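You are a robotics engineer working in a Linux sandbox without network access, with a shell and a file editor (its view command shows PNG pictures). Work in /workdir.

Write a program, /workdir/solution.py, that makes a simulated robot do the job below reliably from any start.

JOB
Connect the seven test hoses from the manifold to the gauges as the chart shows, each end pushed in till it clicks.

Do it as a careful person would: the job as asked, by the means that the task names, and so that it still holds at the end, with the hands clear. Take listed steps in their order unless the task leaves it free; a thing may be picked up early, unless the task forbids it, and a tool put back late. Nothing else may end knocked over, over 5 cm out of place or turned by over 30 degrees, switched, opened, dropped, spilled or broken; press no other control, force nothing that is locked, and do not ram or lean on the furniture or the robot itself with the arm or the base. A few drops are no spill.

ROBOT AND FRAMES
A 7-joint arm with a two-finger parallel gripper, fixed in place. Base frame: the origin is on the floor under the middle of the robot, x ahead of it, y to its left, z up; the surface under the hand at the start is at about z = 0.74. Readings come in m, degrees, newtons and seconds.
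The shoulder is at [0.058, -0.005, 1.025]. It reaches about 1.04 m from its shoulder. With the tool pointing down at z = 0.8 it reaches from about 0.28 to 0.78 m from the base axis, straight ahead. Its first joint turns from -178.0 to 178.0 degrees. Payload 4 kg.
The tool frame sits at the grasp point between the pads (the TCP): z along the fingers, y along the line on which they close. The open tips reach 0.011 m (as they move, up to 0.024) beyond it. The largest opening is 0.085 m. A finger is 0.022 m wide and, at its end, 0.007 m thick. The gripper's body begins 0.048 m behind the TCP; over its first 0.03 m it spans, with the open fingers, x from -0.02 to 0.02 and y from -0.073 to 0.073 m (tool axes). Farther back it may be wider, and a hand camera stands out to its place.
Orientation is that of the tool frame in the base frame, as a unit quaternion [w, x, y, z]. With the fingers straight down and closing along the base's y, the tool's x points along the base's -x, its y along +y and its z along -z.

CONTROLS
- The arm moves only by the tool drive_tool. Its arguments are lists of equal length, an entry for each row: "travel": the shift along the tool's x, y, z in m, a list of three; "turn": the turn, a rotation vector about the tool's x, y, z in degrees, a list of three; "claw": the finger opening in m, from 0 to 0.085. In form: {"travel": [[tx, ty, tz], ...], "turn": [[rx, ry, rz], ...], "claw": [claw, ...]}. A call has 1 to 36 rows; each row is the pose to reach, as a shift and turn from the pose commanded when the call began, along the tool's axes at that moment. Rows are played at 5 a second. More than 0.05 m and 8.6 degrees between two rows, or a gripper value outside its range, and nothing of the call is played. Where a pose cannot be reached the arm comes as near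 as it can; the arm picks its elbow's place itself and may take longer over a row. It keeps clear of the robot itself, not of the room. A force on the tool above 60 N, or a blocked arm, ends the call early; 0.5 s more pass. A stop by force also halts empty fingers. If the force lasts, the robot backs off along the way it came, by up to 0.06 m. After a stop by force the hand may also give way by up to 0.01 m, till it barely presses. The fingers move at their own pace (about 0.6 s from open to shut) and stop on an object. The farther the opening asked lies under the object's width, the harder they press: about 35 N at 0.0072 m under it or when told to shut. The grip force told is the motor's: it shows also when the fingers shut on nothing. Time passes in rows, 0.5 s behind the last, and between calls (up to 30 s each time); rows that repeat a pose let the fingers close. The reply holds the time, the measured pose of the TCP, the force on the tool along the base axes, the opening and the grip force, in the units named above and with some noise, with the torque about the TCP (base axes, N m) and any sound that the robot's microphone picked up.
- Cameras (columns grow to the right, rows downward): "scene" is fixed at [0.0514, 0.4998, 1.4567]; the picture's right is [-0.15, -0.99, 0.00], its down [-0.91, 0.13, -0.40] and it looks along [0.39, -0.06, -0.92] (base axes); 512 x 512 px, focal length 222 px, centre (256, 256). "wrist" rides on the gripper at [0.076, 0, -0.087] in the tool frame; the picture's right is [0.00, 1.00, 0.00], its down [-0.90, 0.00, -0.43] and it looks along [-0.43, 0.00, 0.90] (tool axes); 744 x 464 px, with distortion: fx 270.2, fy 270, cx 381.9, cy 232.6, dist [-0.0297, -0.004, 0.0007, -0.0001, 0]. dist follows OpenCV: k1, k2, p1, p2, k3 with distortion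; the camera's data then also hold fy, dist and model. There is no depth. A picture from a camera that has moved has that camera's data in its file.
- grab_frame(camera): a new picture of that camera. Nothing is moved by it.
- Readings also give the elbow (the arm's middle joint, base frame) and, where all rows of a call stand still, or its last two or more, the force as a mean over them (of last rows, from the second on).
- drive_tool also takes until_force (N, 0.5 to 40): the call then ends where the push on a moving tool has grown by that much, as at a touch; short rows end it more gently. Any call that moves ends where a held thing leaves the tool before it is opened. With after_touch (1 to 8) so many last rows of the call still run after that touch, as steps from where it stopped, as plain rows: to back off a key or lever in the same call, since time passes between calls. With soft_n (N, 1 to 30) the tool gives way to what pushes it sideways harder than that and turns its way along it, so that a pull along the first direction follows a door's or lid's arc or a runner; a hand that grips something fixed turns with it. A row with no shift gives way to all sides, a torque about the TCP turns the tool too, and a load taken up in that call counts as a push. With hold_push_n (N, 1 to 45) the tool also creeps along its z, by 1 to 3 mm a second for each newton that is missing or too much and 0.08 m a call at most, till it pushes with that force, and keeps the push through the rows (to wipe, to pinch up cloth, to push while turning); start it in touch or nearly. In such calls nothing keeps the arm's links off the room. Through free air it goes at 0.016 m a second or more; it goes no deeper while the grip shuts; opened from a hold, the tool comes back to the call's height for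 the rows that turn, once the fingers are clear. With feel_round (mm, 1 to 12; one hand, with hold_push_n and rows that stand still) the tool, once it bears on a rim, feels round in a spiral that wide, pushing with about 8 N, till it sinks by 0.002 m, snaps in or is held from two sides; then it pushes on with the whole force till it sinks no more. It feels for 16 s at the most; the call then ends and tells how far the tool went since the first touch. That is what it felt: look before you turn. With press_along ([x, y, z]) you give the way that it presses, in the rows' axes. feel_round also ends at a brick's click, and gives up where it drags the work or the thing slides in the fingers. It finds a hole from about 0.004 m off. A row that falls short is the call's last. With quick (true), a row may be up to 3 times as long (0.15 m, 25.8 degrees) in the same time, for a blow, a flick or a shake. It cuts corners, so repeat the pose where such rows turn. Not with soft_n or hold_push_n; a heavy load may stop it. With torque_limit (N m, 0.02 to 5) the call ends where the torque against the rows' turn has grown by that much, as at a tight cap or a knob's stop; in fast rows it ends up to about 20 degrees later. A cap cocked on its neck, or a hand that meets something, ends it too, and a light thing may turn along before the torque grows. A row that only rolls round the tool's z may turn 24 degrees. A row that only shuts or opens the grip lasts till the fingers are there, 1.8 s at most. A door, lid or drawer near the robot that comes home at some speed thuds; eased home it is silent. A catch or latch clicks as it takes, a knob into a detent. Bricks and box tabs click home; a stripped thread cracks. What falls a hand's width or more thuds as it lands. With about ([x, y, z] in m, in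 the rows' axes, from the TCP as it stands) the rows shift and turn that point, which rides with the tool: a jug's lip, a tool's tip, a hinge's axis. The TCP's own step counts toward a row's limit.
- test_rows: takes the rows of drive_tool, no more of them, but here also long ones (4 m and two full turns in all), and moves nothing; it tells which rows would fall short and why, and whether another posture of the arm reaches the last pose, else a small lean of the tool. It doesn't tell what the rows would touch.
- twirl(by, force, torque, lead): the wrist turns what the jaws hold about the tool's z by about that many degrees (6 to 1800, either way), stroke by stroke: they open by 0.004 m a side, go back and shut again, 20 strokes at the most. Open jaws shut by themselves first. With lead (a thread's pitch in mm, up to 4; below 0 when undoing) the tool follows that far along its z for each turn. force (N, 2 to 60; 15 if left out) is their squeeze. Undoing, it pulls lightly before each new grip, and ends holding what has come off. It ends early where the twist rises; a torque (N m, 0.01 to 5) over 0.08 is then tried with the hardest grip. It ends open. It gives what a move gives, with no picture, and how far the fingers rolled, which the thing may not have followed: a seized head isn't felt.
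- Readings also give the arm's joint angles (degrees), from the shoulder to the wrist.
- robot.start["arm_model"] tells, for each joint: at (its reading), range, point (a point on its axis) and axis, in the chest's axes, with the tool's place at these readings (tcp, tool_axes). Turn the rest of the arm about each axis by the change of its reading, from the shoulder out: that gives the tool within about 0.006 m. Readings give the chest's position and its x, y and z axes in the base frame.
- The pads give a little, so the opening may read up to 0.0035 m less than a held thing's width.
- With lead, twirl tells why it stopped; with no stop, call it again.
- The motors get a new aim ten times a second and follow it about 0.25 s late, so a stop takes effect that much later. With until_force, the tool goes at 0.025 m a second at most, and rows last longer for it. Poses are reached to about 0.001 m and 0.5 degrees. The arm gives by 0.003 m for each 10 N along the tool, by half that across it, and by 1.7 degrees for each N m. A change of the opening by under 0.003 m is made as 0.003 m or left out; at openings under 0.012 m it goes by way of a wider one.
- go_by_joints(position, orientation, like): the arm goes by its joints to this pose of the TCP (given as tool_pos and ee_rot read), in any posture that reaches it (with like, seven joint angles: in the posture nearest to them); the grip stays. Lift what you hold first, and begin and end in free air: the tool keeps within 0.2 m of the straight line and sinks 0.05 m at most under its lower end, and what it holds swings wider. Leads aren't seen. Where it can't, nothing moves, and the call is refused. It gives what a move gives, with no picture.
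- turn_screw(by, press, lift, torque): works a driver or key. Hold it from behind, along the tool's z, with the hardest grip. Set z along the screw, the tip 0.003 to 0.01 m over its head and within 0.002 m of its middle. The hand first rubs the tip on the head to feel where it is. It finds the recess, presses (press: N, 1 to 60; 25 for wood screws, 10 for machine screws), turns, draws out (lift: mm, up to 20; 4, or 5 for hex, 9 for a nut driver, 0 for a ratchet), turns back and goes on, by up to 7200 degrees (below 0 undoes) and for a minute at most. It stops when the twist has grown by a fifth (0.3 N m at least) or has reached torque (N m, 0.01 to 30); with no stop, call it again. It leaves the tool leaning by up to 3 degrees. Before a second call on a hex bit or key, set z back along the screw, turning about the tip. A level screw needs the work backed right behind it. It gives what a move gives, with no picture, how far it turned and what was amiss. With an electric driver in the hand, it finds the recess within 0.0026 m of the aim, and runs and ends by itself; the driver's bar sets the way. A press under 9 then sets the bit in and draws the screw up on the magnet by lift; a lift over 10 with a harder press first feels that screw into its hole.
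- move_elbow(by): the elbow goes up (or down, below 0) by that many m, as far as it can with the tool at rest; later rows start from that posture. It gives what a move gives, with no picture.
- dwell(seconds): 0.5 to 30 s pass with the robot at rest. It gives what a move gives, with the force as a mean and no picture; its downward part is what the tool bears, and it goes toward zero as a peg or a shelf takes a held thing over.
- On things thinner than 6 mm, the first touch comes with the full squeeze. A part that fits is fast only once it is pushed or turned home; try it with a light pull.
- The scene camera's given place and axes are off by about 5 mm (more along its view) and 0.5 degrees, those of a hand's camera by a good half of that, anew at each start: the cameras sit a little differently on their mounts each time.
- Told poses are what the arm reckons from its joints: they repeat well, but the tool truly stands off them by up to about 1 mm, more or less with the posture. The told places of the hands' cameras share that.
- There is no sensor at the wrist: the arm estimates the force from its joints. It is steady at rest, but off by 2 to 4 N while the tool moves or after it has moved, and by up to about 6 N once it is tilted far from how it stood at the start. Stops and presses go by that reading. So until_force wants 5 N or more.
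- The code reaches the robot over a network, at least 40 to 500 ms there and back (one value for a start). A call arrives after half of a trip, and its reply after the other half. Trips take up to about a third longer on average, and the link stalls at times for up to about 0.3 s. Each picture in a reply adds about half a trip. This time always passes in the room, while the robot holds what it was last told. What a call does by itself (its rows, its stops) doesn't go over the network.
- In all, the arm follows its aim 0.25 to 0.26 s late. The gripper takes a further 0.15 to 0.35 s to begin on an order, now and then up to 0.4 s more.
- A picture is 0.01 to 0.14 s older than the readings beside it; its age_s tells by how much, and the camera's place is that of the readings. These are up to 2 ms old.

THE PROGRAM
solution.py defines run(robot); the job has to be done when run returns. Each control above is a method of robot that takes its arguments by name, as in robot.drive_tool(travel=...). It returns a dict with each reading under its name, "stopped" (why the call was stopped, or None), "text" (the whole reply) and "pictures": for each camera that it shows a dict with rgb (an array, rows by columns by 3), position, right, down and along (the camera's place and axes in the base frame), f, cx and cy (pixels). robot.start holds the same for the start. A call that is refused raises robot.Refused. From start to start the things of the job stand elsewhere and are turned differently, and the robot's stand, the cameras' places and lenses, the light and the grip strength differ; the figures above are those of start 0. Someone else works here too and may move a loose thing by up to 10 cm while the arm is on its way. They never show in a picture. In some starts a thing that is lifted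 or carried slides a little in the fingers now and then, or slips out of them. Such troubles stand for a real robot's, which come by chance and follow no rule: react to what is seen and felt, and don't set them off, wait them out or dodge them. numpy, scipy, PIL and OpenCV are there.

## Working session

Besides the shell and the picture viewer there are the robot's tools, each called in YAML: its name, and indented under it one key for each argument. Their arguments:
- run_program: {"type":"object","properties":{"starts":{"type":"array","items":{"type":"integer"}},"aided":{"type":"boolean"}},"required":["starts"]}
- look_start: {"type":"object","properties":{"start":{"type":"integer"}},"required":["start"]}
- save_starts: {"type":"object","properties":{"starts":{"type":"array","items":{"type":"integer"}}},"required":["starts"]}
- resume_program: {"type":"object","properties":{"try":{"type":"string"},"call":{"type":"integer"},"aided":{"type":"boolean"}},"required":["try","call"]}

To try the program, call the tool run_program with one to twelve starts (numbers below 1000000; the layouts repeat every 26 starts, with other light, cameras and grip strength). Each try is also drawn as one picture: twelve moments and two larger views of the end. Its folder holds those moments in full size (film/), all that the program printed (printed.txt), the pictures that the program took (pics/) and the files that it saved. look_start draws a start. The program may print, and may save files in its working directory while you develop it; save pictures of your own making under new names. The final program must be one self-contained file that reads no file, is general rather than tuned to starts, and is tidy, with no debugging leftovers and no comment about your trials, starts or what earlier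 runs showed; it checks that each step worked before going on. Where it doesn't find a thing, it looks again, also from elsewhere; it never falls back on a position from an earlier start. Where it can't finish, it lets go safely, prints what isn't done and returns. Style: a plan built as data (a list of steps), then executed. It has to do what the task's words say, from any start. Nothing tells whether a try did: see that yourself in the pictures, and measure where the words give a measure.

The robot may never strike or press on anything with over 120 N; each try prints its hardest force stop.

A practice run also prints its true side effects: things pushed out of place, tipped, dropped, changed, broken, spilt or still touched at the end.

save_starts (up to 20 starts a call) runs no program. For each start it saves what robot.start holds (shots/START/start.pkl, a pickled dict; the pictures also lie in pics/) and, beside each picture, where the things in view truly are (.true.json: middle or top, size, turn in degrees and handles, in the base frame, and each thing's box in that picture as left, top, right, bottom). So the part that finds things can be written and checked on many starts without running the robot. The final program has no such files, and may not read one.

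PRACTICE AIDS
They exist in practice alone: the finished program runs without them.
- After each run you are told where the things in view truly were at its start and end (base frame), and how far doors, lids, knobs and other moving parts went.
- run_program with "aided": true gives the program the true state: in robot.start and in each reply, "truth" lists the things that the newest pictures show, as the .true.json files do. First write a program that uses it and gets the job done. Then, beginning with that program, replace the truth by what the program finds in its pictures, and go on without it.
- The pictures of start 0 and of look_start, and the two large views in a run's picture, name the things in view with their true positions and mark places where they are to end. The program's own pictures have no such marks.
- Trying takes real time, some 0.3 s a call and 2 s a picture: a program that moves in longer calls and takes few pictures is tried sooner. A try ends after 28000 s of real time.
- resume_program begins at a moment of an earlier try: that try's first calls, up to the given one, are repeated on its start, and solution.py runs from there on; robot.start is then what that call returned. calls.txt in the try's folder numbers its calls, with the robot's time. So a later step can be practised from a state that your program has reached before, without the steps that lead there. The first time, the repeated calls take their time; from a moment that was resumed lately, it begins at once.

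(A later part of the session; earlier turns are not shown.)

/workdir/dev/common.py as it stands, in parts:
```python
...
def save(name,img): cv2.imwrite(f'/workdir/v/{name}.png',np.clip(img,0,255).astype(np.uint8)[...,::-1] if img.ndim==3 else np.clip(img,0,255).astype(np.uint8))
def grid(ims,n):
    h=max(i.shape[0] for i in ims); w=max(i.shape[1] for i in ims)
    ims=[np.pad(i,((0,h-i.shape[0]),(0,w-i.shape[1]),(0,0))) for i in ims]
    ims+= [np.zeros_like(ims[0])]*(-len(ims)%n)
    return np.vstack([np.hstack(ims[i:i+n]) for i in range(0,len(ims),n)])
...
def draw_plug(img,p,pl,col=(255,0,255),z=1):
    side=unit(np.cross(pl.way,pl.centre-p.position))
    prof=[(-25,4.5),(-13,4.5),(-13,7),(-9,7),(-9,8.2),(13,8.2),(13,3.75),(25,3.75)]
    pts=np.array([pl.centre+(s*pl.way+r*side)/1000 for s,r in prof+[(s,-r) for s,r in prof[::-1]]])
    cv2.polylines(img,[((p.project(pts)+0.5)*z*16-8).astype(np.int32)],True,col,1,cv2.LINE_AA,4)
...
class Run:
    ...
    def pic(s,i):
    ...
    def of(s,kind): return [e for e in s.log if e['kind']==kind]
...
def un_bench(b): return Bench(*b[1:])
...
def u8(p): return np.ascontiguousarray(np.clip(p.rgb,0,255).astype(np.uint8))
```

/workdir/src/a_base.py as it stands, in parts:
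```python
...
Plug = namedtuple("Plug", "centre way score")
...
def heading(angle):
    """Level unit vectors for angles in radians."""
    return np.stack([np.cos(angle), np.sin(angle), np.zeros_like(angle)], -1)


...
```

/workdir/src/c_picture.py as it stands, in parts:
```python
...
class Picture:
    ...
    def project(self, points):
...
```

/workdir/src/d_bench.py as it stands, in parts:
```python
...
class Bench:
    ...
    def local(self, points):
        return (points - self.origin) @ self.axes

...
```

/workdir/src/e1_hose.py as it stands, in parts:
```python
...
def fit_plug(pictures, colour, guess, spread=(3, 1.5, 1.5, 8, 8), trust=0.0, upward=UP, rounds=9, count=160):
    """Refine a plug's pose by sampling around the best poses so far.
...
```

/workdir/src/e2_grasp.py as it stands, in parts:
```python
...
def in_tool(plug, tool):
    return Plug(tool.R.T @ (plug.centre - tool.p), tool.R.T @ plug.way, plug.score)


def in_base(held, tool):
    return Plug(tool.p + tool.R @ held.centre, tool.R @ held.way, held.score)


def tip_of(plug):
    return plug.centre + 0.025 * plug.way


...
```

```bash
cd /workdir && cat src/f_room.py src/g_motion.py src/h_job.py dev/hooks.py dev/x2.py dev/common.py
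```

```text
# ---------------------------------------------------------------- clearance

FINGER = [(x, y, z, 0) for x in (-11, 0, 11) for y in (0, 7) for z in (24, 14)] + [
    (x * side, y, z, radius) for side in (-1, 1)
    for x, y, z, radius in ((4, 7, 2, 8), (4, 7, -13, 8), (6, 20, -28, 12), (6, 8, -40, 13), (6, 34, -55, 14))]
BODY = [(0, -25, -70, 22), (0, 0, -70, 22), (0, 25, -70, 22), (85, -10, -95, 22), (85, 10, -95, 22),
        (55, 0, -100, 18), (55, -25, -150, 27), (55, 25, -150, 27), (-42, 0, -98, 25)] + [
    (0, 0, z, 46) for z in range(-115, -340, -40)]


def hand_balls(opening):
    """Centres (tool frame) and radii of balls that make up the hand."""
    fingers = [(x, side * (y + 500 * opening), z, radius) for x, y, z, radius in FINGER for side in (-1, 1)]
    balls = np.array(fingers + BODY) / 1000
    return balls[:, :3], balls[:, 3]


def outside(*beyond):
    """Signed distance from a box, given how far points lie beyond it along each axis."""
    beyond = np.stack(np.broadcast_arrays(*beyond))
    return np.linalg.norm(np.maximum(beyond, 0), axis=0) + np.minimum(beyond.max(0), 0)


class Room:
    """What is known to be on the bench, and how far the hand stays from it."""

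    def __init__(self, bench):
        self.bench = bench
        self.hoses = {}
        self.seated = {}

    def solid_gap(self, points):
        """Distance from the table, the fixtures, the seated plugs and the space left to the chart."""
        x, y, z = np.moveaxis(self.bench.local(points), -1, 0)
        ends = abs(x) - 0.162
        gaps = [z, outside(ends, abs(y + 0.002) - 0.027, z - PORT_HEIGHT),
                outside(ends, abs(y - 0.1775) - 0.0775, z - PORT_HEIGHT),
                np.maximum(outside(ends, abs(y - 0.2085) - 0.0465, z - 0.105),
                           0.81 * (z - PORT_HEIGHT) - 0.59 * (y - 0.162) - 0.012),
                outside(ends - 0.023, np.minimum(abs(y + 0.002), abs(y - 0.178)) - 0.012, z - 0.01),
                outside(abs(x) - 0.42, 0.89 * (0.27 + 0.5 * np.maximum(z - 0.08, 0) - y), z - 0.36)]
        for port in self.seated:
            u, v, _ = self.bench.local(self.bench.ports[port])
            gaps.append(outside(np.hypot(x - u, y - v) - 0.009, z - 0.08))
        return np.min(gaps, 0)

    def hose_gap(self, points, colours):
        """Distance from the hoses of these colours and their plugs."""
        gap = np.full(points.shape[:-1], 0.1)
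        hoses = [self.hoses[colour] for colour in colours if colour in self.hoses]
        plugs = [plug.centre + along * plug.way for hose in hoses for plug in hose.plugs
                 for along in (-0.017, -0.007, 0.002, 0.009, 0.018)]
        for cloud, radius in (([p for hose in hoses for p in hose.points], 0.0025), (plugs, 0.008)):
            if cloud:
                gap = np.minimum(gap, spatial.cKDTree(cloud).query(points, distance_upper_bound=0.11)[0] - radius)
        return gap

    def gaps(self, poses, opening, spare=None):
        """For tool poses, the hand's least distance from solids and from all hoses but one."""
        centres, radii = hand_balls(opening)
        points = poses.p[:, None] + centres @ poses.R.transpose(0, 2, 1)
        others = [colour for colour in self.hoses if colour != spare]
        return (self.solid_gap(points) - radii).min(1), (self.hose_gap(points, others) - radii).min(1)


# ---------------------------------------------------------------- moving about the bench

READY = 0.03


def tilted(facing, tilt, roll=0.0):
    """Tool axes with x toward facing, the fingers tipped that way by tilt and sideways by roll (radians)."""
    tilt, roll = np.asarray(tilt)[..., None], np.asarray(roll)[..., None]
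    down = np.sin(roll) * np.cross(UP, facing) - np.cos(roll) * UP
    return frame(np.sin(tilt) * facing + np.cos(tilt) * down, facing)


def pick_out(poses, k):
    return Pose(poses.p[k], poses.R[k])


def stacked(poses):
    return Pose(np.array([pose.p for pose in poses]), np.array([pose.R for pose in poses]))


class Mover:
    """Chooses poses and ways for the hand that the arm can reach and that are clear of the room."""

    def __init__(self, arm, room):
        self.arm, self.room = arm, room
        self.random = np.random.default_rng(0)
        self.sight = None

    def postures(self, poses):
        """Postures for tool poses, with a cost that is infinite out of reach and high near a limit."""
        q, reached = self.arm.joints.solve(poses.p, poses.R)
        angles = abs(np.degrees(q))
        strain = sum(np.maximum(over, 0) / 15 for over in (
            30 - angles[:, 5], angles[:, 5] - 103, 30 - angles[:, 3], angles[:, 3] - 130,
            angles[:, 6] - 160, (angles[:, 2] - 15) / 2, angles[:, 4] - 130))
        return q, np.where(reached, strain, np.inf)

    def travel(self, goal, spare=None):
        """Go to a pose by the joints, by way of raised poses where the direct way is not clear."""
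        arm = self.arm
        rises = np.array([0.0, 0.06, 0.13, 0.22])
        ends = [shifted(pose, rise * UP) for pose in (arm.pose, goal) for rise in rises]
        q, strain = self.postures(stacked(ends))
        q[0], strain[0] = arm.posture, 0
        routes = [list(dict.fromkeys([0, out, 4 + back, 4])) for out in range(4) for back in range(4)]
        best = (-np.inf, None)
        for route in sorted(routes, key=lambda stops: (len(stops), sum(k % 4 for k in stops))):
            if np.isfinite(strain[route]).all():
                path = np.vstack([np.linspace(q[a], q[b], 25) for a, b in zip(route, route[1:])])
                solid, hoses = self.room.gaps(Pose(*arm.joints.forward(path)[:2]), arm.opening, spare)
                margin = min(solid.min() - min(0.03, 0.8 * solid[0], 0.8 * solid[-1]),
                             max(hoses.min() - min(0.015, hoses[0] - 0.003, hoses[-1] - 0.003), -0.004), 0)
                best = max(best, (margin, route), key=lambda option: option[0])
                if margin == 0:
                    break
        if best[0] < -0.005:
            raise Setback("there is no clear way to a pose")
        for k in best[1][1:]:
            arm.swing(ends[k], q[k])

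    def view(self, spot, region, facing=None, leeway=0.03, count=500):
        """Take a picture of a region's points with the hand camera as near as can be to a spot."""
        arm, random = self.arm, self.random
        facing = arm.pose.R[:, 0] if facing is None else facing
        veer = random.normal(0, 1, count) * random.choice([0.1, 0.5, 1.5], count)
        axes = tilted(heading(np.arctan2(facing[1], facing[0]) + veer), random.uniform(-0.35, 0.7, count),
                      random.normal(0, 0.25, count))
        inward = unit((arm.joints.points[0] - spot) * [1, 1, 0])
        beyond = max(np.linalg.norm(spot - arm.joints.points[0]) - 0.72, 0)
        stray = random.normal(0, leeway, (count, 3)) + random.exponential(leeway, (count, 1)) * (inward + UP / 2)
        stray = 2 * random.random((count, 1)) ** 2 * stray + random.uniform(0, 1.5 * beyond, (count, 1)) * inward
        poses = Pose(spot + stray - axes @ arm.eye.p, axes)
        local = (region - poses.p[:, None]) @ axes
        uv = self.sight.project(self.sight.tool.p + local @ self.sight.tool.R.T)
        hidden = 1 - np.mean([self.sight.shows(uv + [0, down]) for down in (-20, 0, 20)], (0, 2))
        solid, hoses = self.room.gaps(poses, READY)
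        cost = (8 * hidden + np.linalg.norm(stray, axis=1) / leeway / 2 + abs(veer) + 2 * (1 + axes[:, 2, 2])
                + np.linalg.norm(uv.mean(1) - self.sight.centre + [0, 90], axis=1) / 300)
        cost[(solid < 0.025) | (hoses < 0.015)] = np.inf
        cost[np.linalg.norm(poses.p - 0.31 * axes[:, :, 2] - arm.joints.points[1], axis=1) > 0.72] = np.inf
        order = np.argsort(cost)[:200]
        cost = cost[order] + self.postures(pick_out(poses, order))[1]
        for k in np.argsort(cost)[:4]:
            if np.isfinite(cost[k]):
                try:
                    self.travel(pick_out(poses, order[k]))
                    return arm.look()
                except Setback:
                    continue
        raise Setback("no view of a place could be reached")

    def views(self, spots, region, facing=None, leeway=0.03):
        """Pictures from those of the spots that can be reached; at least two."""
        pictures = []
        for spot in spots:
            try:
                pictures.append(self.view(spot, region, facing, leeway))
            except Setback:
                continue
        if len(pictures) < 2:
            raise Setback("too few views of a place could be reached")
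        return pictures

    def carry(self, held, places, axes, turning, step=0.025):
        """Lead a held plug's tip through places while the hand turns to the given axes.

        Turning tells for each place how much of the turn is done there.
        """
        arm = self.arm
        places = np.array([tip_of(in_base(held, arm.aim)), *places])
        q = self.postures(Pose(np.array([arm.aim.p, places[-1] - axes @ tip_of(held)]), np.array([arm.aim.R, axes])))[0]
        marks = np.linspace(0, len(places) - 1, 8 * len(places) - 7)
        tips = np.stack([np.interp(marks, range(len(places)), along) for along in places.T], 1)
        done = np.interp(marks, range(len(places)), [0, *turning])[:, None]
        turned = arm.joints.forward(q[0] + done * (q[1] - q[0]))[1]
        turned[done[:, 0] == 0], turned[done[:, 0] == 1] = arm.aim.R, axes
        return Pose(tips - turned @ tip_of(held), turned)


# ---------------------------------------------------------------- the job

COLOURS = ("white", "black", "yellow", "orange", "red", "green", "blue")


class Job:
    def __init__(self, robot):
        self.arm = Arm(robot)
        self.first_picture = Picture(robot.start["pictures"]["scene"])
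        self.mover = Mover(self.arm, None)

    @property
    def room(self):
        return self.mover.room

    @property
    def bench(self):
        return self.room.bench

    def find_bench(self):
        """Find the ports, and from them how the hand camera sits on its mount."""
        arm, mover = self.arm, self.mover
        arm.move(claw=READY)
        mover.sight = arm.look()
        mover.room = Room(spot_gauge_box(self.first_picture)[0])
        overview = mover.view(self.bench.world([0, 0.08, 0.38]), self.bench.ports, self.bench.ey)
        bench, score = match_ports(overview, self.bench)
        if score < 0.25:
            raise Setback("the ports are not where the gauge box seemed to be")
        mover.room = Room(bench)
        spots = (((-0.1, 0.05, 0.24), (-1, 0.2)), ((0, 0.11, 0.22), (0, 1)), ((0.1, 0.05, 0.24), (1, 0.2)),
                 ((0.12, -0.04, 0.26), (-0.5, 1)), ((-0.12, -0.04, 0.26), (0.5, 1)))
        pictures = [overview] + [mover.view(bench.world(spot), bench.ports, bench.axes[:, :2] @ facing)
                                 for spot, facing in spots]
        bench, arm.mount = calibrate(pictures, bench)
        mover.room = Room(bench)
        table = lattice(bench.world([0, 0.05, 0]), bench.ex, bench.ey, 0.4, 0.1, 0.005)
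        uv = overview.project(table[abs(bench.local(table)[..., 0]) > 0.2])
        grey = np.median(sample(overview.rgb, uv[overview.shows(uv)]), 0)
        arm.balance = grey.mean() / grey

    def survey(self):
        """Find every loose hose."""
        bench, found = self.bench, {}
        for side in (-1, 1):
            pictures = []
            for x, y in ((0.3, -0.13), (0.18, -0.04), (0.32, 0.04), (0.18, 0.11), (0.3, 0.19))[::-side]:
                strip = lattice(bench.world([side * 0.26, y, 0]), bench.ex, bench.ey, 0.16, 0.08, 0.04)
                pictures.append(self.mover.view(bench.world([side * x, y, 0.27]), strip.reshape(-1, 3), bench.ey))
            for colour in COLOURS:
                hose = find_hose(pictures, colour, bench)
                if hose and (colour not in found or rating(hose) > rating(found[colour])):
                    found[colour] = hose
        self.room.hoses.update(found)


# ---- development hooks (not part of the final program)
import pickle as _pk, time as _tm
np.set_printoptions(suppress=True,linewidth=170,precision=4)
LOG=[]; _TXT=open('log.txt','w'); NPIC=[0]; CALLS=[0]
def log(*a):
    _TXT.write(' '.join(str(x) for x in a)+'\n'); _TXT.flush()
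def plain(x):
    if isinstance(x,Picture): return ('pic',getattr(x,'index',None))
    if isinstance(x,Bench): return ('bench',x.origin[0],x.origin[1],x.yaw)
    if isinstance(x,(tuple,list)): return [plain(y) for y in x]
    if isinstance(x,dict): return {k:plain(v) for k,v in x.items()}
    return x
def rec(kind,**k):
    LOG.append(dict(kind=kind,call=CALLS[0],**plain(k)))
def dump(): _pk.dump(LOG,open('log.pkl','wb'))
class Counted:
    def __init__(s,r): s._r=r; s.start=r.start; s.Refused=r.Refused; s.truth=None
    def __getattr__(s,n):
        f=getattr(s._r,n)
        def g(**k):
            CALLS[0]+=1
            try: r=f(**k)
            except s._r.Refused as e:
                log(CALLS[0],n,'REFUSED',str(e)[:300]); raise
            if r.get('truth'): s.truth=r['truth']
            if 'joint angles' in r:
                extra=[l for l in r['text'].splitlines() if l.startswith('heard') or 'reach' in l or 'short' in l]
                log(CALLS[0],n[:5],r['time'],len(k.get('travel',[])),'q',[int(a) for a in r['joint angles']],'z%.4f'%r['tool_pos'][2],'F',r.get('mean force',r['wrist_force']),'o',r['opening'],r['grip_force'],r['stopped'] or '',extra or '', ('like',[int(a) for a in k['like']]) if 'like' in k and np.abs(np.array(k['like'])-r['joint angles']).max()>8 else '')
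            return r
        return g
_look=Arm.look
def _look2(self,camera='wrist'):
    p=_look(self,camera); p.index=CALLS[0]
    rec('pic',index=p.index,camera=camera,tool=p.tool,opening=self.opening,mount=self.mount.copy(),balance=self.balance.copy(),truth=getattr(self.robot,'truth',None),pose=self.pose)
    log(CALLS[0],'PIC',camera)
    return p
Arm.look=_look2
def watch(name):
    f=globals()[name]
    def g(*a,**k):
        t=_tm.process_time(); r=f(*a,**k); rec(name,args=a,kw=k,result=r,cpu=_tm.process_time()-t); return r
    globals()[name]=g
for _n in ('find_hose','fit_plug','follow_hose'): watch(_n)
CH={'red':(0,2),'blue':(1,0),'yellow':(2,4),'green':(3,1),'white':(4,6),'orange':(5,3),'black':(6,5)}
def L(j,p): return (j.bench.local(p)*1000).round(1)
def D(j,w):
    v=w@j.bench.axes; return 'head %.0f pitch %.0f'%(np.degrees(np.arctan2(v[1],v[0])),np.degrees(np.arcsin(v[2])))
def tr(j,colour):
    T=[t for t in (j.arm.robot.truth or []) if t['name']==colour+' hose plug']
    for t in T: log('   TRUTH',L(j,np.array(t['centre'])),'tilt',t.get('tilt'),t.get('foot_top_z'),'in tool',(1000*j.arm.pose.R.T@(t['centre']-j.arm.pose.p)).round(1))
def choose(j,colour,plugs,tilt=50):
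    best=None
    for plug in plugs:
        G=Grasp(*(a.ravel() for a in np.meshgrid(np.radians([tilt]),np.radians(np.arange(-180,180,10.)),[0.0058,0.008,0.010])),0.028)
        P=grasp_pose(plug,G); solid,hoses=j.room.gaps(P,0.028,colour)
        q,strain=j.mover.postures(P)
        cost=strain+2*(1+P.R[:,2,2])+3*abs(P.R[:,2,1])-100*G.depth+np.maximum(0.004-hoses,0)*300
        cost[solid<0.001]=np.inf
        k=cost.argmin(); log('  plug',L(j,plug.centre),D(j,plug.way),'%.2f'%plug.score,'cost %.2f'%cost[k],'roll',np.degrees(G.roll[k]),G.depth[k],'gaps',solid[k].round(4),hoses[k].round(4))
        if best is None or cost[k]<best[0]: best=(cost[k],plug,Grasp(G.tilt[k],G.roll[k],G.depth[k],0.028))
    if not np.isfinite(best[0]): raise Setback('no grasp')
    return best[1:]
def pick(j,colour,plug,g,pictures):
    arm=j.arm
    P=grasp_pose(plug,g)
    j.mover.travel(shifted(P,0.06*UP),colour)
    pic=arm.look(); tr(j,colour)
    new=fit_plug(pictures+[pic],colour,plug,(2,1.5,1.5,5,5))
    log('  refit',L(j,new.centre),D(j,new.way),'%.2f'%new.score,'alone %.2f'%fit_plug([pic],colour,new,(1,1,1,3,3),0.005).score)
    P=grasp_pose(new,g)
    P=shifted(P,max(0.0012-j.room.gaps(stacked([P]),g.claw)[0][0],0)*UP)
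    arm.move(shifted(P,0.02*UP),claw=g.claw)
    arm.move(P,step=0.005,until_force=12)
    held=in_tool(new,arm.pose)
    arm.move(claw=0,rest=1)
    if arm.opening<0.012: raise Setback('missed')
    arm.move(shifted(arm.aim,0.05*UP))
    return inhand(j,colour,held)
def inhand(j,colour,held):
    pic=j.arm.look(); tr(j,colour)
    free=in_tool(fit_plug([pic],colour,in_base(held,pic.tool),(3,1,2,3,6),0.0,pic.tool.R[:,0]),pic.tool)
    new=in_tool(fit_plug([pic],colour,in_base(held,pic.tool),(4,1,1,3,3),0.006,pic.tool.R[:,0]),pic.tool)
    for n,h in (('exp',held),('fit',new),('free',free)): log('  held',n,(h.centre*1000).round(1),'pitch %.1f yaw %.1f'%(np.degrees(np.arctan2(h.way[0],h.way[2])),np.degrees(h.way[1])),'%.2f'%h.score)
    return new
def follow(j,P): 
    q,s=j.mover.postures(P); log('  path strain',s.max(),'gaps',[g.min().round(3) for g in j.room.gaps(P,0.017)])
    j.arm.move(*[pick_out(P,k) for k in range(2,len(P.p),2)])
def insert(j,colour,held,port,lean,off=np.zeros(3)):
    arm=j.arm; top=j.bench.ports[port]
    def depth(): return (top-tip_of(in_base(held,arm.pose)))[2]
    arm.move(upright(held,top+off+0.004*UP,lean),rest=2); F0=arm.force
    pic=arm.look(); tr(j,colour)
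    arm.move(upright(held,top+off-0.012*UP,lean),step=0.003,until_force=8)
    log('  touch depth %.1f'%(depth()*1000),'tip',L(j,tip_of(in_base(held,arm.pose)))-L(j,top))
    if depth()<0.003: raise Setback('missed port')
    base=arm.aim; c=top-0.004*UP; side=np.zeros(3); n=arm.clicks
    for k in range(4,30,4):
        Q=turn(base.R[:,1],-min(k/7,3))
        arm.move(Pose(c+Q@(base.p-c)+side-0.001*k*UP,Q@base.R),step=0.003,rest=2)
        F=arm.force-F0; side[:2]+=F[:2]*0.0004
        log('   push',k,'depth %.1f'%(depth()*1000),'F tool-ish',np.array([F@lean,F@np.cross(UP,lean),F[2]]).round(1))
        if arm.clicks>n: break
    arm.move(arm.pose); arm.look(); tr(j,colour)
    arm.move(claw=READY,rest=1)
    arm.move(shifted(arm.aim,-0.05*arm.aim.R[:,2]),shifted(arm.aim,-0.1*arm.aim.R[:,2]+0.05*UP))
    if arm.clicks==n: raise Setback('no click')
    j.room.seated[port]=colour
def seated_plug(j,port): return Plug(j.bench.ports[port]+0.013*UP,-UP,1.0)
def show(j,h):
    log('  hose seen %.2f'%h.seen.mean(),(h.seen*9).astype(int)); log('  pts',' '.join(str(L(j,p).round().astype(int)) for p in h.points[::6]))
    for pl in h.plugs: log('  plug',L(j,pl.centre),D(j,pl.way),'%.2f'%pl.score)
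def first_end(j,colour,reach=0.24,angle=20):
    b=j.bench; arm=j.arm; h=j.room.hoses[colour]; port=CH[colour][0]
    mid=np.mean([p.centre for p in h.plugs],0); way=unit(sum(p.way for p in h.plugs)*[1,1,0]); side=np.cross(UP,way)
    region=np.vstack([h.points[::8]]+[tip_of(p) for p in h.plugs]*3)
    pics=j.mover.views([mid+0.18*UP-0.02*way+s*0.08*side for s in(-1,1)],region,way)
    h=find_hose(pics,colour,b); show(j,h); j.room.hoses[colour]=h
    plugs=sorted(h.plugs,key=lambda p:-b.local(p.centre)[1])
    plug,g=choose(j,colour,plugs[:1])
    held=pick(j,colour,plug,g,pics); del j.room.hoses[colour]
    s=np.sign(b.local(mid)[0]); lean=unit(-s*b.ex-b.ey); top=b.ports[port]
    away=np.cos(np.radians(angle))*s*b.ex-np.sin(np.radians(angle))*b.ey
    here=tip_of(in_base(held,arm.aim)); here[2]=TABLE+0.30
    lay=top+reach*away; lay[2]=TABLE+0.27
    follow(j,j.mover.carry(held,[here,lay],upright(held,top,lean).R,[0.3,1])); arm.look('scene')
    arm.move(upright(held,top+0.6*reach*away+0.13*UP,lean),upright(held,top+0.03*UP,lean)); arm.look('scene')
    held=inhand(j,colour,held)
    insert(j,colour,held,port,lean)
    return away
def look_free(j,colour,away):
    b=j.bench; port=CH[colour][0]; top=b.ports[port]; mid=top+0.15*away; side=np.cross(UP,away)
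    region=np.array([top+r*away+z*UP+s*side for r in(0,0.12,0.28) for z in(-0.04,0.04) for s in(-0.05,0.05)])
    pics=j.mover.views([mid+0.24*UP+s*0.1*side+t*away for s,t in((-1,0),(1,0),(0,0.12))],region,b.ey); tr(j,colour)
    h=follow_hose(pics,colour,seated_plug(j,port),0.3); show(j,h); j.room.hoses[colour]=h
    return pics,h
def second_end(j,colour,away,s):
    b=j.bench; arm=j.arm
    pics,h=look_free(j,colour,away)
    plug,g=choose(j,colour,h.plugs[1:])
    held=pick(j,colour,plug,g,pics); del j.room.hoses[colour]
    port=7+CH[colour][1]; top=b.ports[port]; m=b.ports[CH[colour][0]]; lean=s*b.ex
    here=tip_of(in_base(held,arm.aim)); up=0.5*(here+m); up[2]=TABLE+0.22
    follow(j,j.mover.carry(held,[up,top+0.17*UP,top+0.03*UP],upright(held,top,lean).R,[0.4,1,1]))
    held=inhand(j,colour,held)
    insert(j,colour,held,port,lean)
    mid=0.5*(top+m); region=np.array([top,m,mid+0.16*UP])
    pics=j.mover.views([mid+0.3*UP+s*0.12*b.ex for s in(-1,1)],region,b.ey)
    pts,seen=trace_hose(pics,colour,m+0.038*UP,UP,0.3); h=Hose(pts,seen,[]); show(j,h); j.room.hoses[colour]=h
def run(robot):
    j=Job(Counted(robot))
    try:
        j.find_bench(); j.survey(); rec('survey',hoses=j.room.hoses,bench=j.bench)
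        for colour in COLOURS[:2]:
            log('=====',colour); away=first_end(j,colour); second_end(j,colour,away,-1)
    except Setback as e: log('SETBACK',e); print('SETBACK',e)
    finally: dump()
import glob, json, pickle, sys, time, os
for _f in sorted(glob.glob('/workdir/src/*.py')):
    exec(compile(open(_f).read(), _f, 'exec'))
def load(png):
    d=json.load(open(png[:-4]+'.json')); d['rgb']=cv2.imread(png)[...,::-1].copy()
    return Picture(d)
def pics(run,cam='wrist'): return [load(f) for f in sorted(glob.glob(f'/workdir/runs/{run}/pics/*_{cam}.png'))]
def save(name,img): cv2.imwrite(f'/workdir/v/{name}.png',np.clip(img,0,255).astype(np.uint8)[...,::-1] if img.ndim==3 else np.clip(img,0,255).astype(np.uint8))
def grid(ims,n):
    h=max(i.shape[0] for i in ims); w=max(i.shape[1] for i in ims)
    ims=[np.pad(i,((0,h-i.shape[0]),(0,w-i.shape[1]),(0,0))) for i in ims]
    ims+= [np.zeros_like(ims[0])]*(-len(ims)%n)
    return np.vstack([np.hstack(ims[i:i+n]) for i in range(0,len(ims),n)])
S14=(0,2,6,12,14,15,17,18,20,23,24,25)
def cal14(s):
    o,yaw,m=pickle.load(open('/workdir/cal14.pkl','rb'))[s]
    P=pics(f'014_start{s}')[1:]
    for p in P: p.remount(m)
    return Bench(o[0],o[1],yaw),m,P
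def truth(s):
    T=[]
    for c in ('scene','wrist'):
        for t in json.load(open(f'/workdir/shots/{s%26}/pics/000_{c}.true.json'))['things']:
            if not any(t['name']==u['name'] and t['centre']==u['centre'] for u in T): T.append(t)
    return T
EYE=Pose(np.array([0.076,0,-0.087]),np.array([[0,-0.9026,-0.4305],[1,0,0],[0,-0.4305,0.9026]]))
def tool_of(p,eye=EYE):
    R=p.told.R@eye.R.T
    return Pose(p.told.p-R@eye.p,R)
def prep14(s):
    b,m,P=cal14(s)
    g=lattice(b.world([0,0.05,0.003]),b.ex,b.ey,0.42,0.1,0.004)
    im=sample(P[0].rgb,P[0].project(g)); grey=np.median(im[abs(b.local(g)[...,0])>0.2],0)
    for k,p in enumerate(P):
        p.rgb*=grey.mean()/grey
        p.tool=tool_of(p); p.hide_fingers(0.085 if k<8 else (0.03,0.017,0,0)[k-8])
    return b,m,P
def draw_plug(img,p,pl,col=(255,0,255),z=1):
    side=unit(np.cross(pl.way,pl.centre-p.position))
    prof=[(-25,4.5),(-13,4.5),(-13,7),(-9,7),(-9,8.2),(13,8.2),(13,3.75),(25,3.75)]
    pts=np.array([pl.centre+(s*pl.way+r*side)/1000 for s,r in prof+[(s,-r) for s,r in prof[::-1]]])
    cv2.polylines(img,[((p.project(pts)+0.5)*z*16-8).astype(np.int32)],True,col,1,cv2.LINE_AA,4)
np.set_printoptions(suppress=True,linewidth=170,precision=4)
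def tri(obs):
    A=np.zeros((3,3));b=np.zeros(3)
    for c,uv in obs:
        d=c.rays(np.array(uv,float))[0]; M=np.eye(3)-np.outer(d,d); A+=M; b+=M@c.position
    return np.linalg.solve(A,b)
COL=dict(red=(255,0,0),orange=(255,140,0),yellow=(255,255,0),green=(0,255,0),blue=(0,120,255),white=(255,0,255),black=(0,255,255))
class Run:
    def __init__(s,name):
        s.dir=sorted(glob.glob(f'/workdir/runs/{name}*'))[-1] if not os.path.isdir(f'/workdir/runs/{name}') else f'/workdir/runs/{name}'
        s.log=pickle.load(open(s.dir+'/log.pkl','rb')); s.meta={e['index']:e for e in s.log if e['kind']=='pic'}
        s.files=sorted(glob.glob(s.dir+'/pics/*.png'),key=lambda f:int(os.path.basename(f).split('_')[0])); s.cache={}
        s.files=[f for f in s.files if not os.path.basename(f).startswith('000')]
        s.file=dict(zip(sorted(s.meta),s.files[-len(s.meta):] if len(s.files)>=len(s.meta) else s.files))
    def pic(s,i):
        if isinstance(i,(tuple,list)): i=i[1]
        if i not in s.cache:
            e=s.meta[i]; p=load(s.file[i]); p.index=i
            if e['camera']=='wrist':
                p.tool=Pose(*e['tool']); p.rgb*=e['balance']; p.remount(e['mount']); p.hide_fingers(e['opening'])
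            if len(s.cache)>25: s.cache.clear()
            s.cache[i]=p
        return s.cache[i]
    def of(s,kind): return [e for e in s.log if e['kind']==kind]
def un_hose(h): return Hose(h[0],h[1],[Plug(*p) for p in h[2]])
def un_bench(b): return Bench(*b[1:])
def draw_hose(img,p,h,c,z=1):
    cv2.polylines(img,[((p.project(h.points)+0.5)*z*16-8).astype(np.int32)],False,COL[c],1,cv2.LINE_AA,4)
    for pl in h.plugs: draw_plug(img,p,pl,COL[c],z)
def u8(p): return np.ascontiguousarray(np.clip(p.rgb,0,255).astype(np.uint8))
```

```bash
cd /workdir && cat runs/017_start0/log.txt | cut -c1-220 | tail -60; echo; tail -8 runs/017_start14/log.txt | cut -c1-220; ls runs/017_start0 runs/017_start0/pics
```

```text
19 go_by 62.6 0 q [95, 59, 1, 37, 19, 83, -52] z0.9088 F [-0.8, -1.0, -1.2] o 0.0301 0.1   
20 PIC wrist
21 go_by 65.7 0 q [72, 45, -1, 63, -9, 57, -24] z0.9205 F [-0.9, -0.3, 0.0] o 0.0301 0.1   
22 PIC wrist
23 go_by 68.5 0 q [81, 60, 0, 34, 2, 70, -33] z0.9073 F [0.7, -1.5, -0.3] o 0.0301 0.1   
24 PIC wrist
25 go_by 87.8 0 q [28, 54, 0, 44, -10, 80, 13] z0.9195 F [-0.5, -0.7, -0.3] o 0.0301 0.0   
26 PIC wrist
27 go_by 90.8 0 q [45, 37, 0, 78, 9, 58, -1] z0.9172 F [-1.4, -0.7, 1.5] o 0.0301 0.1   
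28 PIC wrist
29 go_by 94.1 0 q [18, 34, -1, 86, -18, 57, 32] z0.9161 F [-0.4, -0.8, -1.6] o 0.0301 0.1   
30 PIC wrist
31 go_by 97.9 0 q [48, 19, 1, 112, 22, 40, -11] z0.9173 F [-0.5, -1.3, -0.2] o 0.0301 0.0   
32 PIC wrist
33 go_by 102.2 0 q [11, 16, -2, 115, -15, 48, 42] z0.9160 F [0.8, 0.3, -0.6] o 0.0301 0.1   
34 PIC wrist
===== white
35 go_by 126.1 0 q [28, 50, -2, 72, 8, 72, 111] z0.8308 F [-2.8, -0.9, 0.1] o 0.0301 0.1   
36 PIC wrist
37 go_by 129.9 0 q [16, 29, -1, 108, -1, 31, 157] z0.8563 F [-1.3, 0.5, -1.3] o 0.0301 0.0   
38 PIC wrist
  hose seen 0.63 [9 6 6 6 6 6 6 6 6 6 6 6 6 4 4 4 4 5 5 5 5 5 5 5 5 4 4 3 3 3 4 4 5 3 5 4 5 5 5 6 5 5 6 6 6 6 6 6 6 6 6 6 6 6 6 6 5]
  pts [ 287 -105    7] [321 -95   6] [356 -88   2] [391 -78   2] [423 -64   3] [419 -32   4] [384 -30   7] [350 -41   8] [317 -55   9] [283 -67  10]
  plug [ 262.8 -112.2    7.3] head -163 pitch 1 0.76
  plug [250.5 -77.9   8. ] head -162 pitch -2 0.77
  plug [250.5 -77.9   8. ] head -162 pitch -2 0.77 cost 0.99 roll 0.0 0.0058 gaps 0.0026 0.001
39 go_by 136.1 0 q [11, 62, -3, 64, -25, 92, 148] z0.8265 F [0.3, -0.7, 1.0] o 0.0301 0.1   
40 PIC wrist
   TRUTH [ 261.9 -111.9    7. ] tilt 90 [0.74, 0.755] in tool [-48.8 -35.9  64.6]
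   TRUTH [250.  -77.2   8. ] tilt 88 [0.74, 0.756] in tool [-48.    0.8  64.1]
  refit [250.2 -77.8   8. ] head -161 pitch -1 0.75 alone 0.69
41 drive 138.0 2 q [11, 66, -4, 63, -25, 90, 149] z0.7871 F [-0.2, 0.9, 0.6] o 0.0269 0.0   
42 drive 139.8 5 q [11, 68, -2, 62, -26, 89, 150] z0.7680 F [-1.0, -0.7, 3.4] o 0.0269 0.2   
43 drive 141.4 2 q [11, 68, -2, 62, -26, 90, 150] z0.7683 F [-1.11, -0.99, 4.78] o 0.0176 35.0   
44 drive 142.6 2 q [11, 63, -3, 63, -25, 92, 148] z0.8167 F [-1.6, 2.0, -0.5] o 0.0176 34.7   
45 PIC wrist
   TRUTH [ 261.9 -111.9    7. ] tilt 90 [0.74, 0.755] in tool [-42.7 -35.9  57.1]
   TRUTH [249.3 -76.5  57. ] tilt 88 [0.788, 0.805] in tool [-4.6  1.7 24.6]
  held exp [-5.  -0.2 24.8] pitch 39.8 yaw 0.2 0.75
  held fit [-5.1 -0.4 23.7] pitch 40.1 yaw 0.3 0.39
  held free [-4.6 -0.1 23.5] pitch 42.1 yaw 1.4 0.40
  path strain inf gaps [np.float64(0.053), np.float64(0.045)]
46 drive 148.1 20 q [52, 15, 4, 89, 24, 71, 114] z1.0634 F [-1.8, -0.3, 0.2] o 0.0176 34.9   
47 drive 149.7 4 q [56, 3, 4, 117, 47, 43, 97] z1.0502 F [-2.4, -1.2, -0.5] o 0.0176 34.7   
48 PIC scene
49 drive 153.1 11 q [81, 40, 2, 103, 59, 45, 53] z0.8514 F [1.9, -2.7, -0.3] o 0.0176 34.8   
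50 PIC scene
51 PIC wrist
   TRUTH [253.8 -18.6   9. ] tilt 81 [0.735, 0.764] in tool [ -51.6 -159.7  178.6]
   TRUTH [45.3  1.5 95. ] tilt 5 [0.81, 0.861] in tool [-5.1  0.8 25.8]
  held exp [-5.1 -0.4 23.7] pitch 40.1 yaw 0.3 0.39
  held fit [-5.1 -0.4 23.5] pitch 42.4 yaw -0.2 0.48
  held free [-5.  -0.3 23.6] pitch 43.8 yaw -0.1 0.48
52 drive 155.6 3 q [84, 44, 4, 105, 64, 43, 45] z0.8250 F [-0.37, -1.38, 0.05] o 0.0176 35.4   
53 PIC wrist
   TRUTH [253.1 -17.8   9. ] tilt 83 [0.735, 0.763] in tool [ -63.1 -160.2  159.6]
   TRUTH [44.6  0.8 69. ] tilt 6 [0.783, 0.835] in tool [-4.4  1.  25.6]
54 drive 157.7 6 q [84, 44, 4, 105, 64, 43, 44] z0.8222 F [-1.8, -2.1, 0.0] o 0.0173 34.6 stopped in row 4: the force on the tool changed by as much as was asked; the commanded pose now lies on the row's line, as far alo
  touch depth -1.3 tip [-0.2 -0.1  1.3]
SETBACK missed port

12 PIC wrist
13 go_by 45.4 0 q [84, 24, 1, 120, 52, 44, -92] z0.8947 F [0.4, -0.5, -0.3] o 0.0296 0.0   
14 PIC wrist
15 go_by_joints REFUSED it found no way there; nothing moved
16 go_by_joints REFUSED it found no way there; nothing moved
17 go_by_joints REFUSED it found no way there; nothing moved
18 go_by_joints REFUSED it found no way there; nothing moved
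SETBACK no view of a place could be reached
runs/017_start0:
calls.txt
film
film.png
log.pkl
log.txt
pics
printed.txt
solution.py

runs/017_start0/pics:
000_scene.json
000_scene.png
000_wrist.json
000_wrist.png
002_wrist.json
002_wrist.png
005_wrist.json
005_wrist.png
008_wrist.json
008_wrist.png
011_wrist.json
011_wrist.png
014_wrist.json
014_wrist.png
017_wrist.json
017_wrist.png
020_wrist.json
020_wrist.png
022_wrist.json
022_wrist.png
025_wrist.json
025_wrist.png
027_wrist.json
027_wrist.png
030_wrist.json
030_wrist.png
032_wrist.json
032_wrist.png
035_wrist.json
035_wrist.png
037_wrist.json
037_wrist.png
040_wrist.json
040_wrist.png
042_wrist.json
042_wrist.png
045_wrist.json
045_wrist.png
048_wrist.json
048_wrist.png
050_wrist.json
050_wrist.png
053_wrist.json
053_wrist.png
058_wrist.json
058_wrist.png
062_scene.json
062_scene.png
064_scene.json
064_scene.png
065_wrist.json
065_wrist.png
067_wrist.json
067_wrist.png
```

View /workdir/start0/pics/000_scene.png

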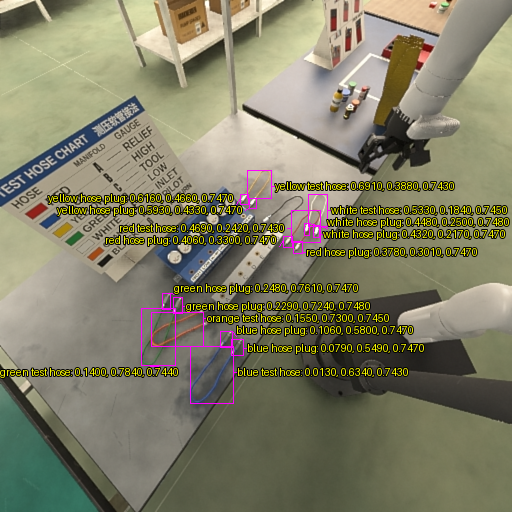

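```bash
cd /workdir && cat > dev/v_hand.py <<'E'
exec(open('/workdir/dev/common.py').read())
r=Run('017_start0')
ims=[]
for i in (45,51,53):
    p=r.pic(i); im=u8(p)
    x0,y0,w,h=282,130,200,200
    z=3
    c=cv2.resize(im,None,fx=z,fy=z,interpolation=cv2.INTER_CUBIC)
    ims.append(c[y0*z:(y0+h)*z,x0*z:(x0+w)*z])
save('hand',grid(ims,3))
save('full',u8(r.pic(53)))
E
python3 dev/v_hand.py
```

```text
(no output)
```

View /workdir/v/hand.png

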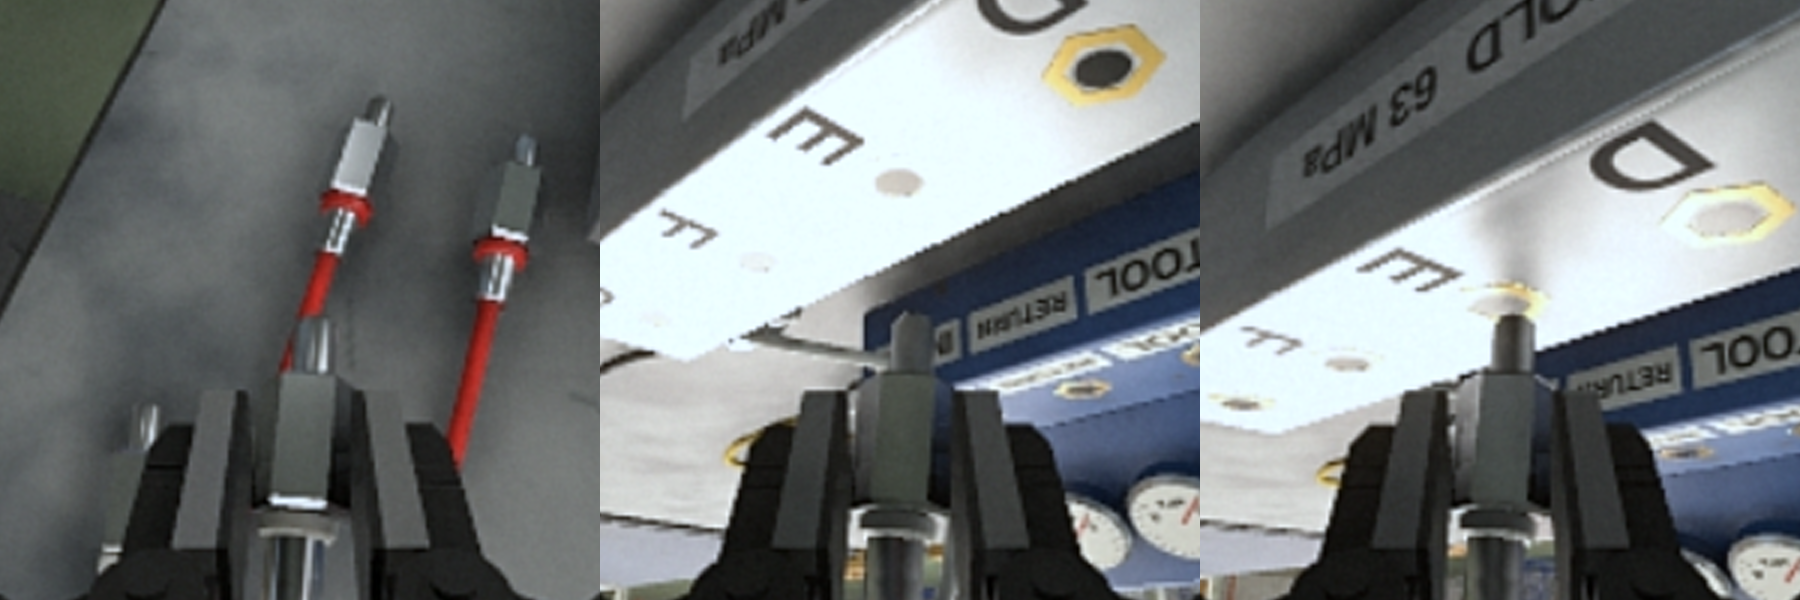

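View /workdir/v/full.png

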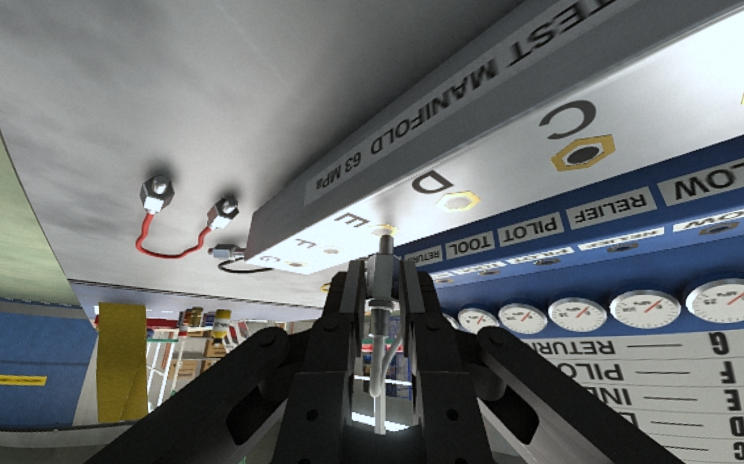

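```bash
cd /workdir && cat > dev/v_hand.py <<'E'
exec(open('/workdir/dev/common.py').read())
r=Run('017_start0')
b=un_bench(r.of('survey')[0]['bench'])
fits=[e for e in r.of('fit_plug') if e['call']==51]
p51=r.pic(51); held=in_tool(Plug(*fits[-1]['result']),p51.tool)
print(held, r.meta[53]['mount'])
ims=[]
for i in (51,53):
    p=r.pic(i); im=u8(p)
    x0,y0,w,h=312,160,140,170
    z=5
    c=cv2.resize(im,None,fx=z,fy=z,interpolation=cv2.INTER_CUBIC)
    draw_plug(c,p,in_base(held,p.tool),z=z)
    for port in b.ports:
        pts=port+0.0042*heading(np.linspace(0,6.283,30))
        cv2.polylines(c,[((p.project(pts)+0.5)*z*16-8).astype(np.int32)],True,(255,0,0),1,cv2.LINE_AA,4)
    ims.append(c[y0*z:(y0+h)*z,x0*z:(x0+w)*z])
    print(p.project(b.ports[4]),p.project(tip_of(in_base(held,p.tool))), b.local(p.position), p.axes[:,0])
save('hand',grid(ims,2))
E
python3 dev/v_hand.py; cat runs/017_start0/calls.txt | tail -8
```

```text
Plug(centre=array([-0.0051, -0.0004,  0.0235]), way=array([ 0.6749, -0.0035,  0.7379]), score=0.47849680828031665) [ 0.0001  0.0005  0.004  -0.0005  0.0021 -0.0015]
[381.7814 189.5483] [380.6989 237.0358] [-0.0476 -0.0913  0.1276] [-0.0002  1.     -0.0029]
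[381.4686 230.1613] [380.7053 237.0031] [-0.0476 -0.0931  0.0971] [-0.009   1.      0.0004]
47 149.7 s drive_tool
48 150.0 s grab_frame
49 153.1 s drive_tool
50 153.4 s grab_frame
51 153.9 s grab_frame
52 155.6 s drive_tool
53 155.9 s grab_frame
54 157.7 s drive_tool
```

View /workdir/v/hand.png

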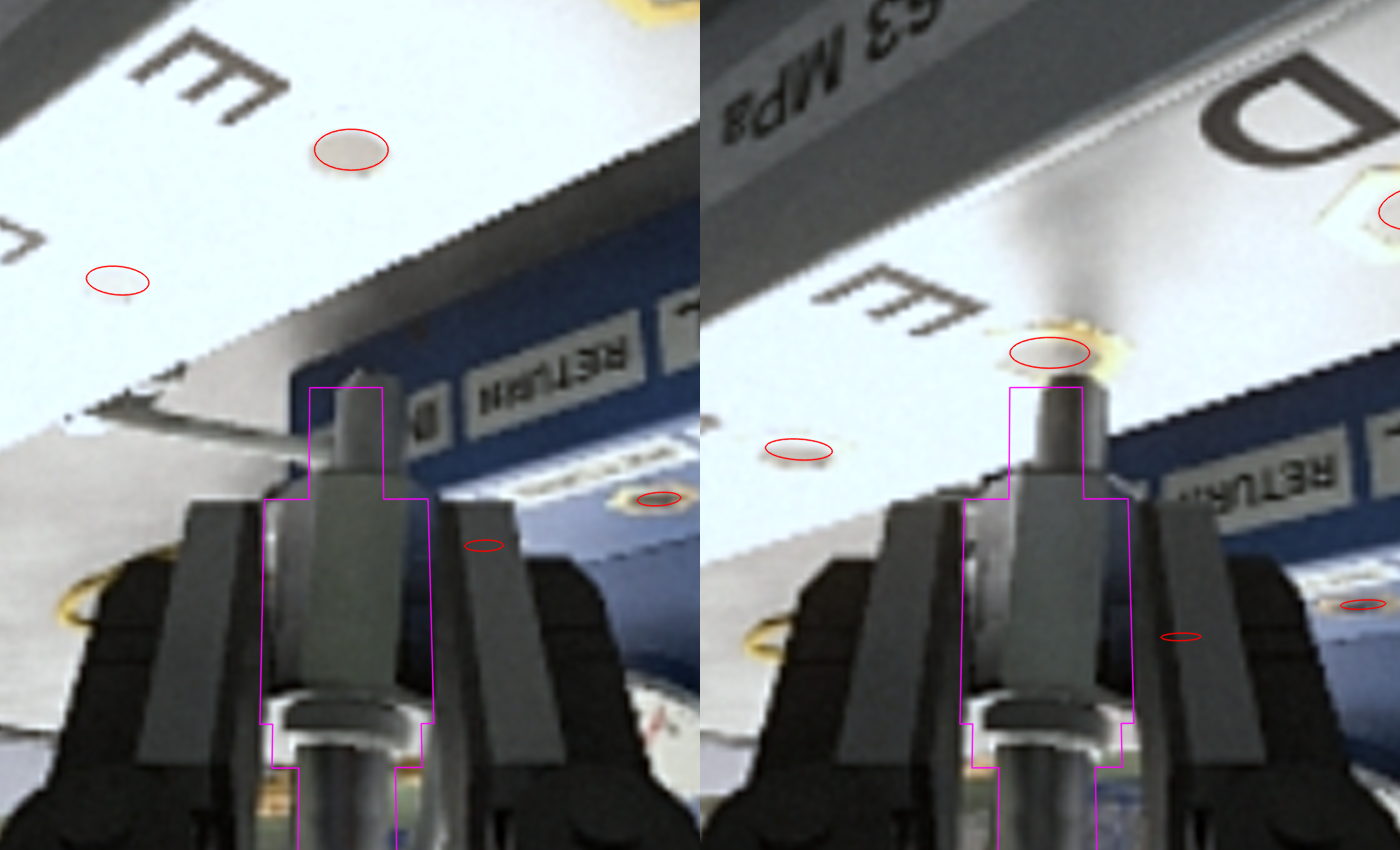

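```bash
cd /workdir && cat > dev/v_hand.py <<'E'
exec(open('/workdir/dev/common.py').read())
r=Run('017_start0')
b=un_bench(r.of('survey')[0]['bench'])
fits=[e for e in r.of('fit_plug') if e['call']==51]
p51=r.pic(51); held=in_tool(Plug(*fits[-1]['result']),p51.tool)
ims=[]
for i in (45,51,53):
    p=r.pic(i); im=u8(p)
    for count in (400,1000,3000):
        t=time.time()
        f=fit_plug([p],'white',in_base(held,p.tool),(3,1,1.5,5,5),0.001,p.tool.R[:,0],14,count); h=in_tool(f,p.tool)
        print(i,count,(h.centre*1000).round(1),'pitch %.1f yaw %.1f'%(np.degrees(np.arctan2(h.way[0],h.way[2])),np.degrees(h.way[1])),'%.2f'%h.score,'%.1fs'%(time.time()-t),(tip_of(h)*1000).round(1))
    x0,y0,w,h=332,210,100,160
    z=5
    c=cv2.resize(im,None,fx=z,fy=z,interpolation=cv2.INTER_CUBIC)
    draw_plug(c,p,f,z=z)
    ims.append(c[y0*z:(y0+h)*z,x0*z:(x0+w)*z])
save('hand',grid(ims,3))
E
python3 dev/v_hand.py
```

```text
45 400 [-4.7 -0.5 23.6] pitch 41.9 yaw 0.5 0.39 0.2s [12.  -0.2 42.2]
45 1000 [-4.7 -0.5 23.4] pitch 40.8 yaw 0.2 0.41 0.2s [11.7 -0.4 42.3]
45 3000 [-4.2 -0.5 22.6] pitch 39.7 yaw 0.4 0.41 0.6s [11.7 -0.4 41.8]
51 400 [-4.6  1.  23.6] pitch 49.3 yaw 2.2 0.53 0.2s [14.4  2.  39.9]
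51 1000 [-4.9  1.  24.4] pitch 50.9 yaw 2.2 0.52 0.2s [14.5  1.9 40.1]
51 3000 [-5.  -0.4 23.6] pitch 42.9 yaw -0.2 0.49 0.5s [12.  -0.5 41.9]
53 400 [-5.4  1.6 25.2] pitch 51.7 yaw 1.9 0.59 0.2s [14.2  2.4 40.7]
53 1000 [-5.4  1.6 25.2] pitch 51.8 yaw 1.9 0.59 0.2s [14.2  2.4 40.7]
53 3000 [-5.3  1.5 25.1] pitch 52.7 yaw 1.9 0.59 0.6s [14.6  2.3 40.3]
```

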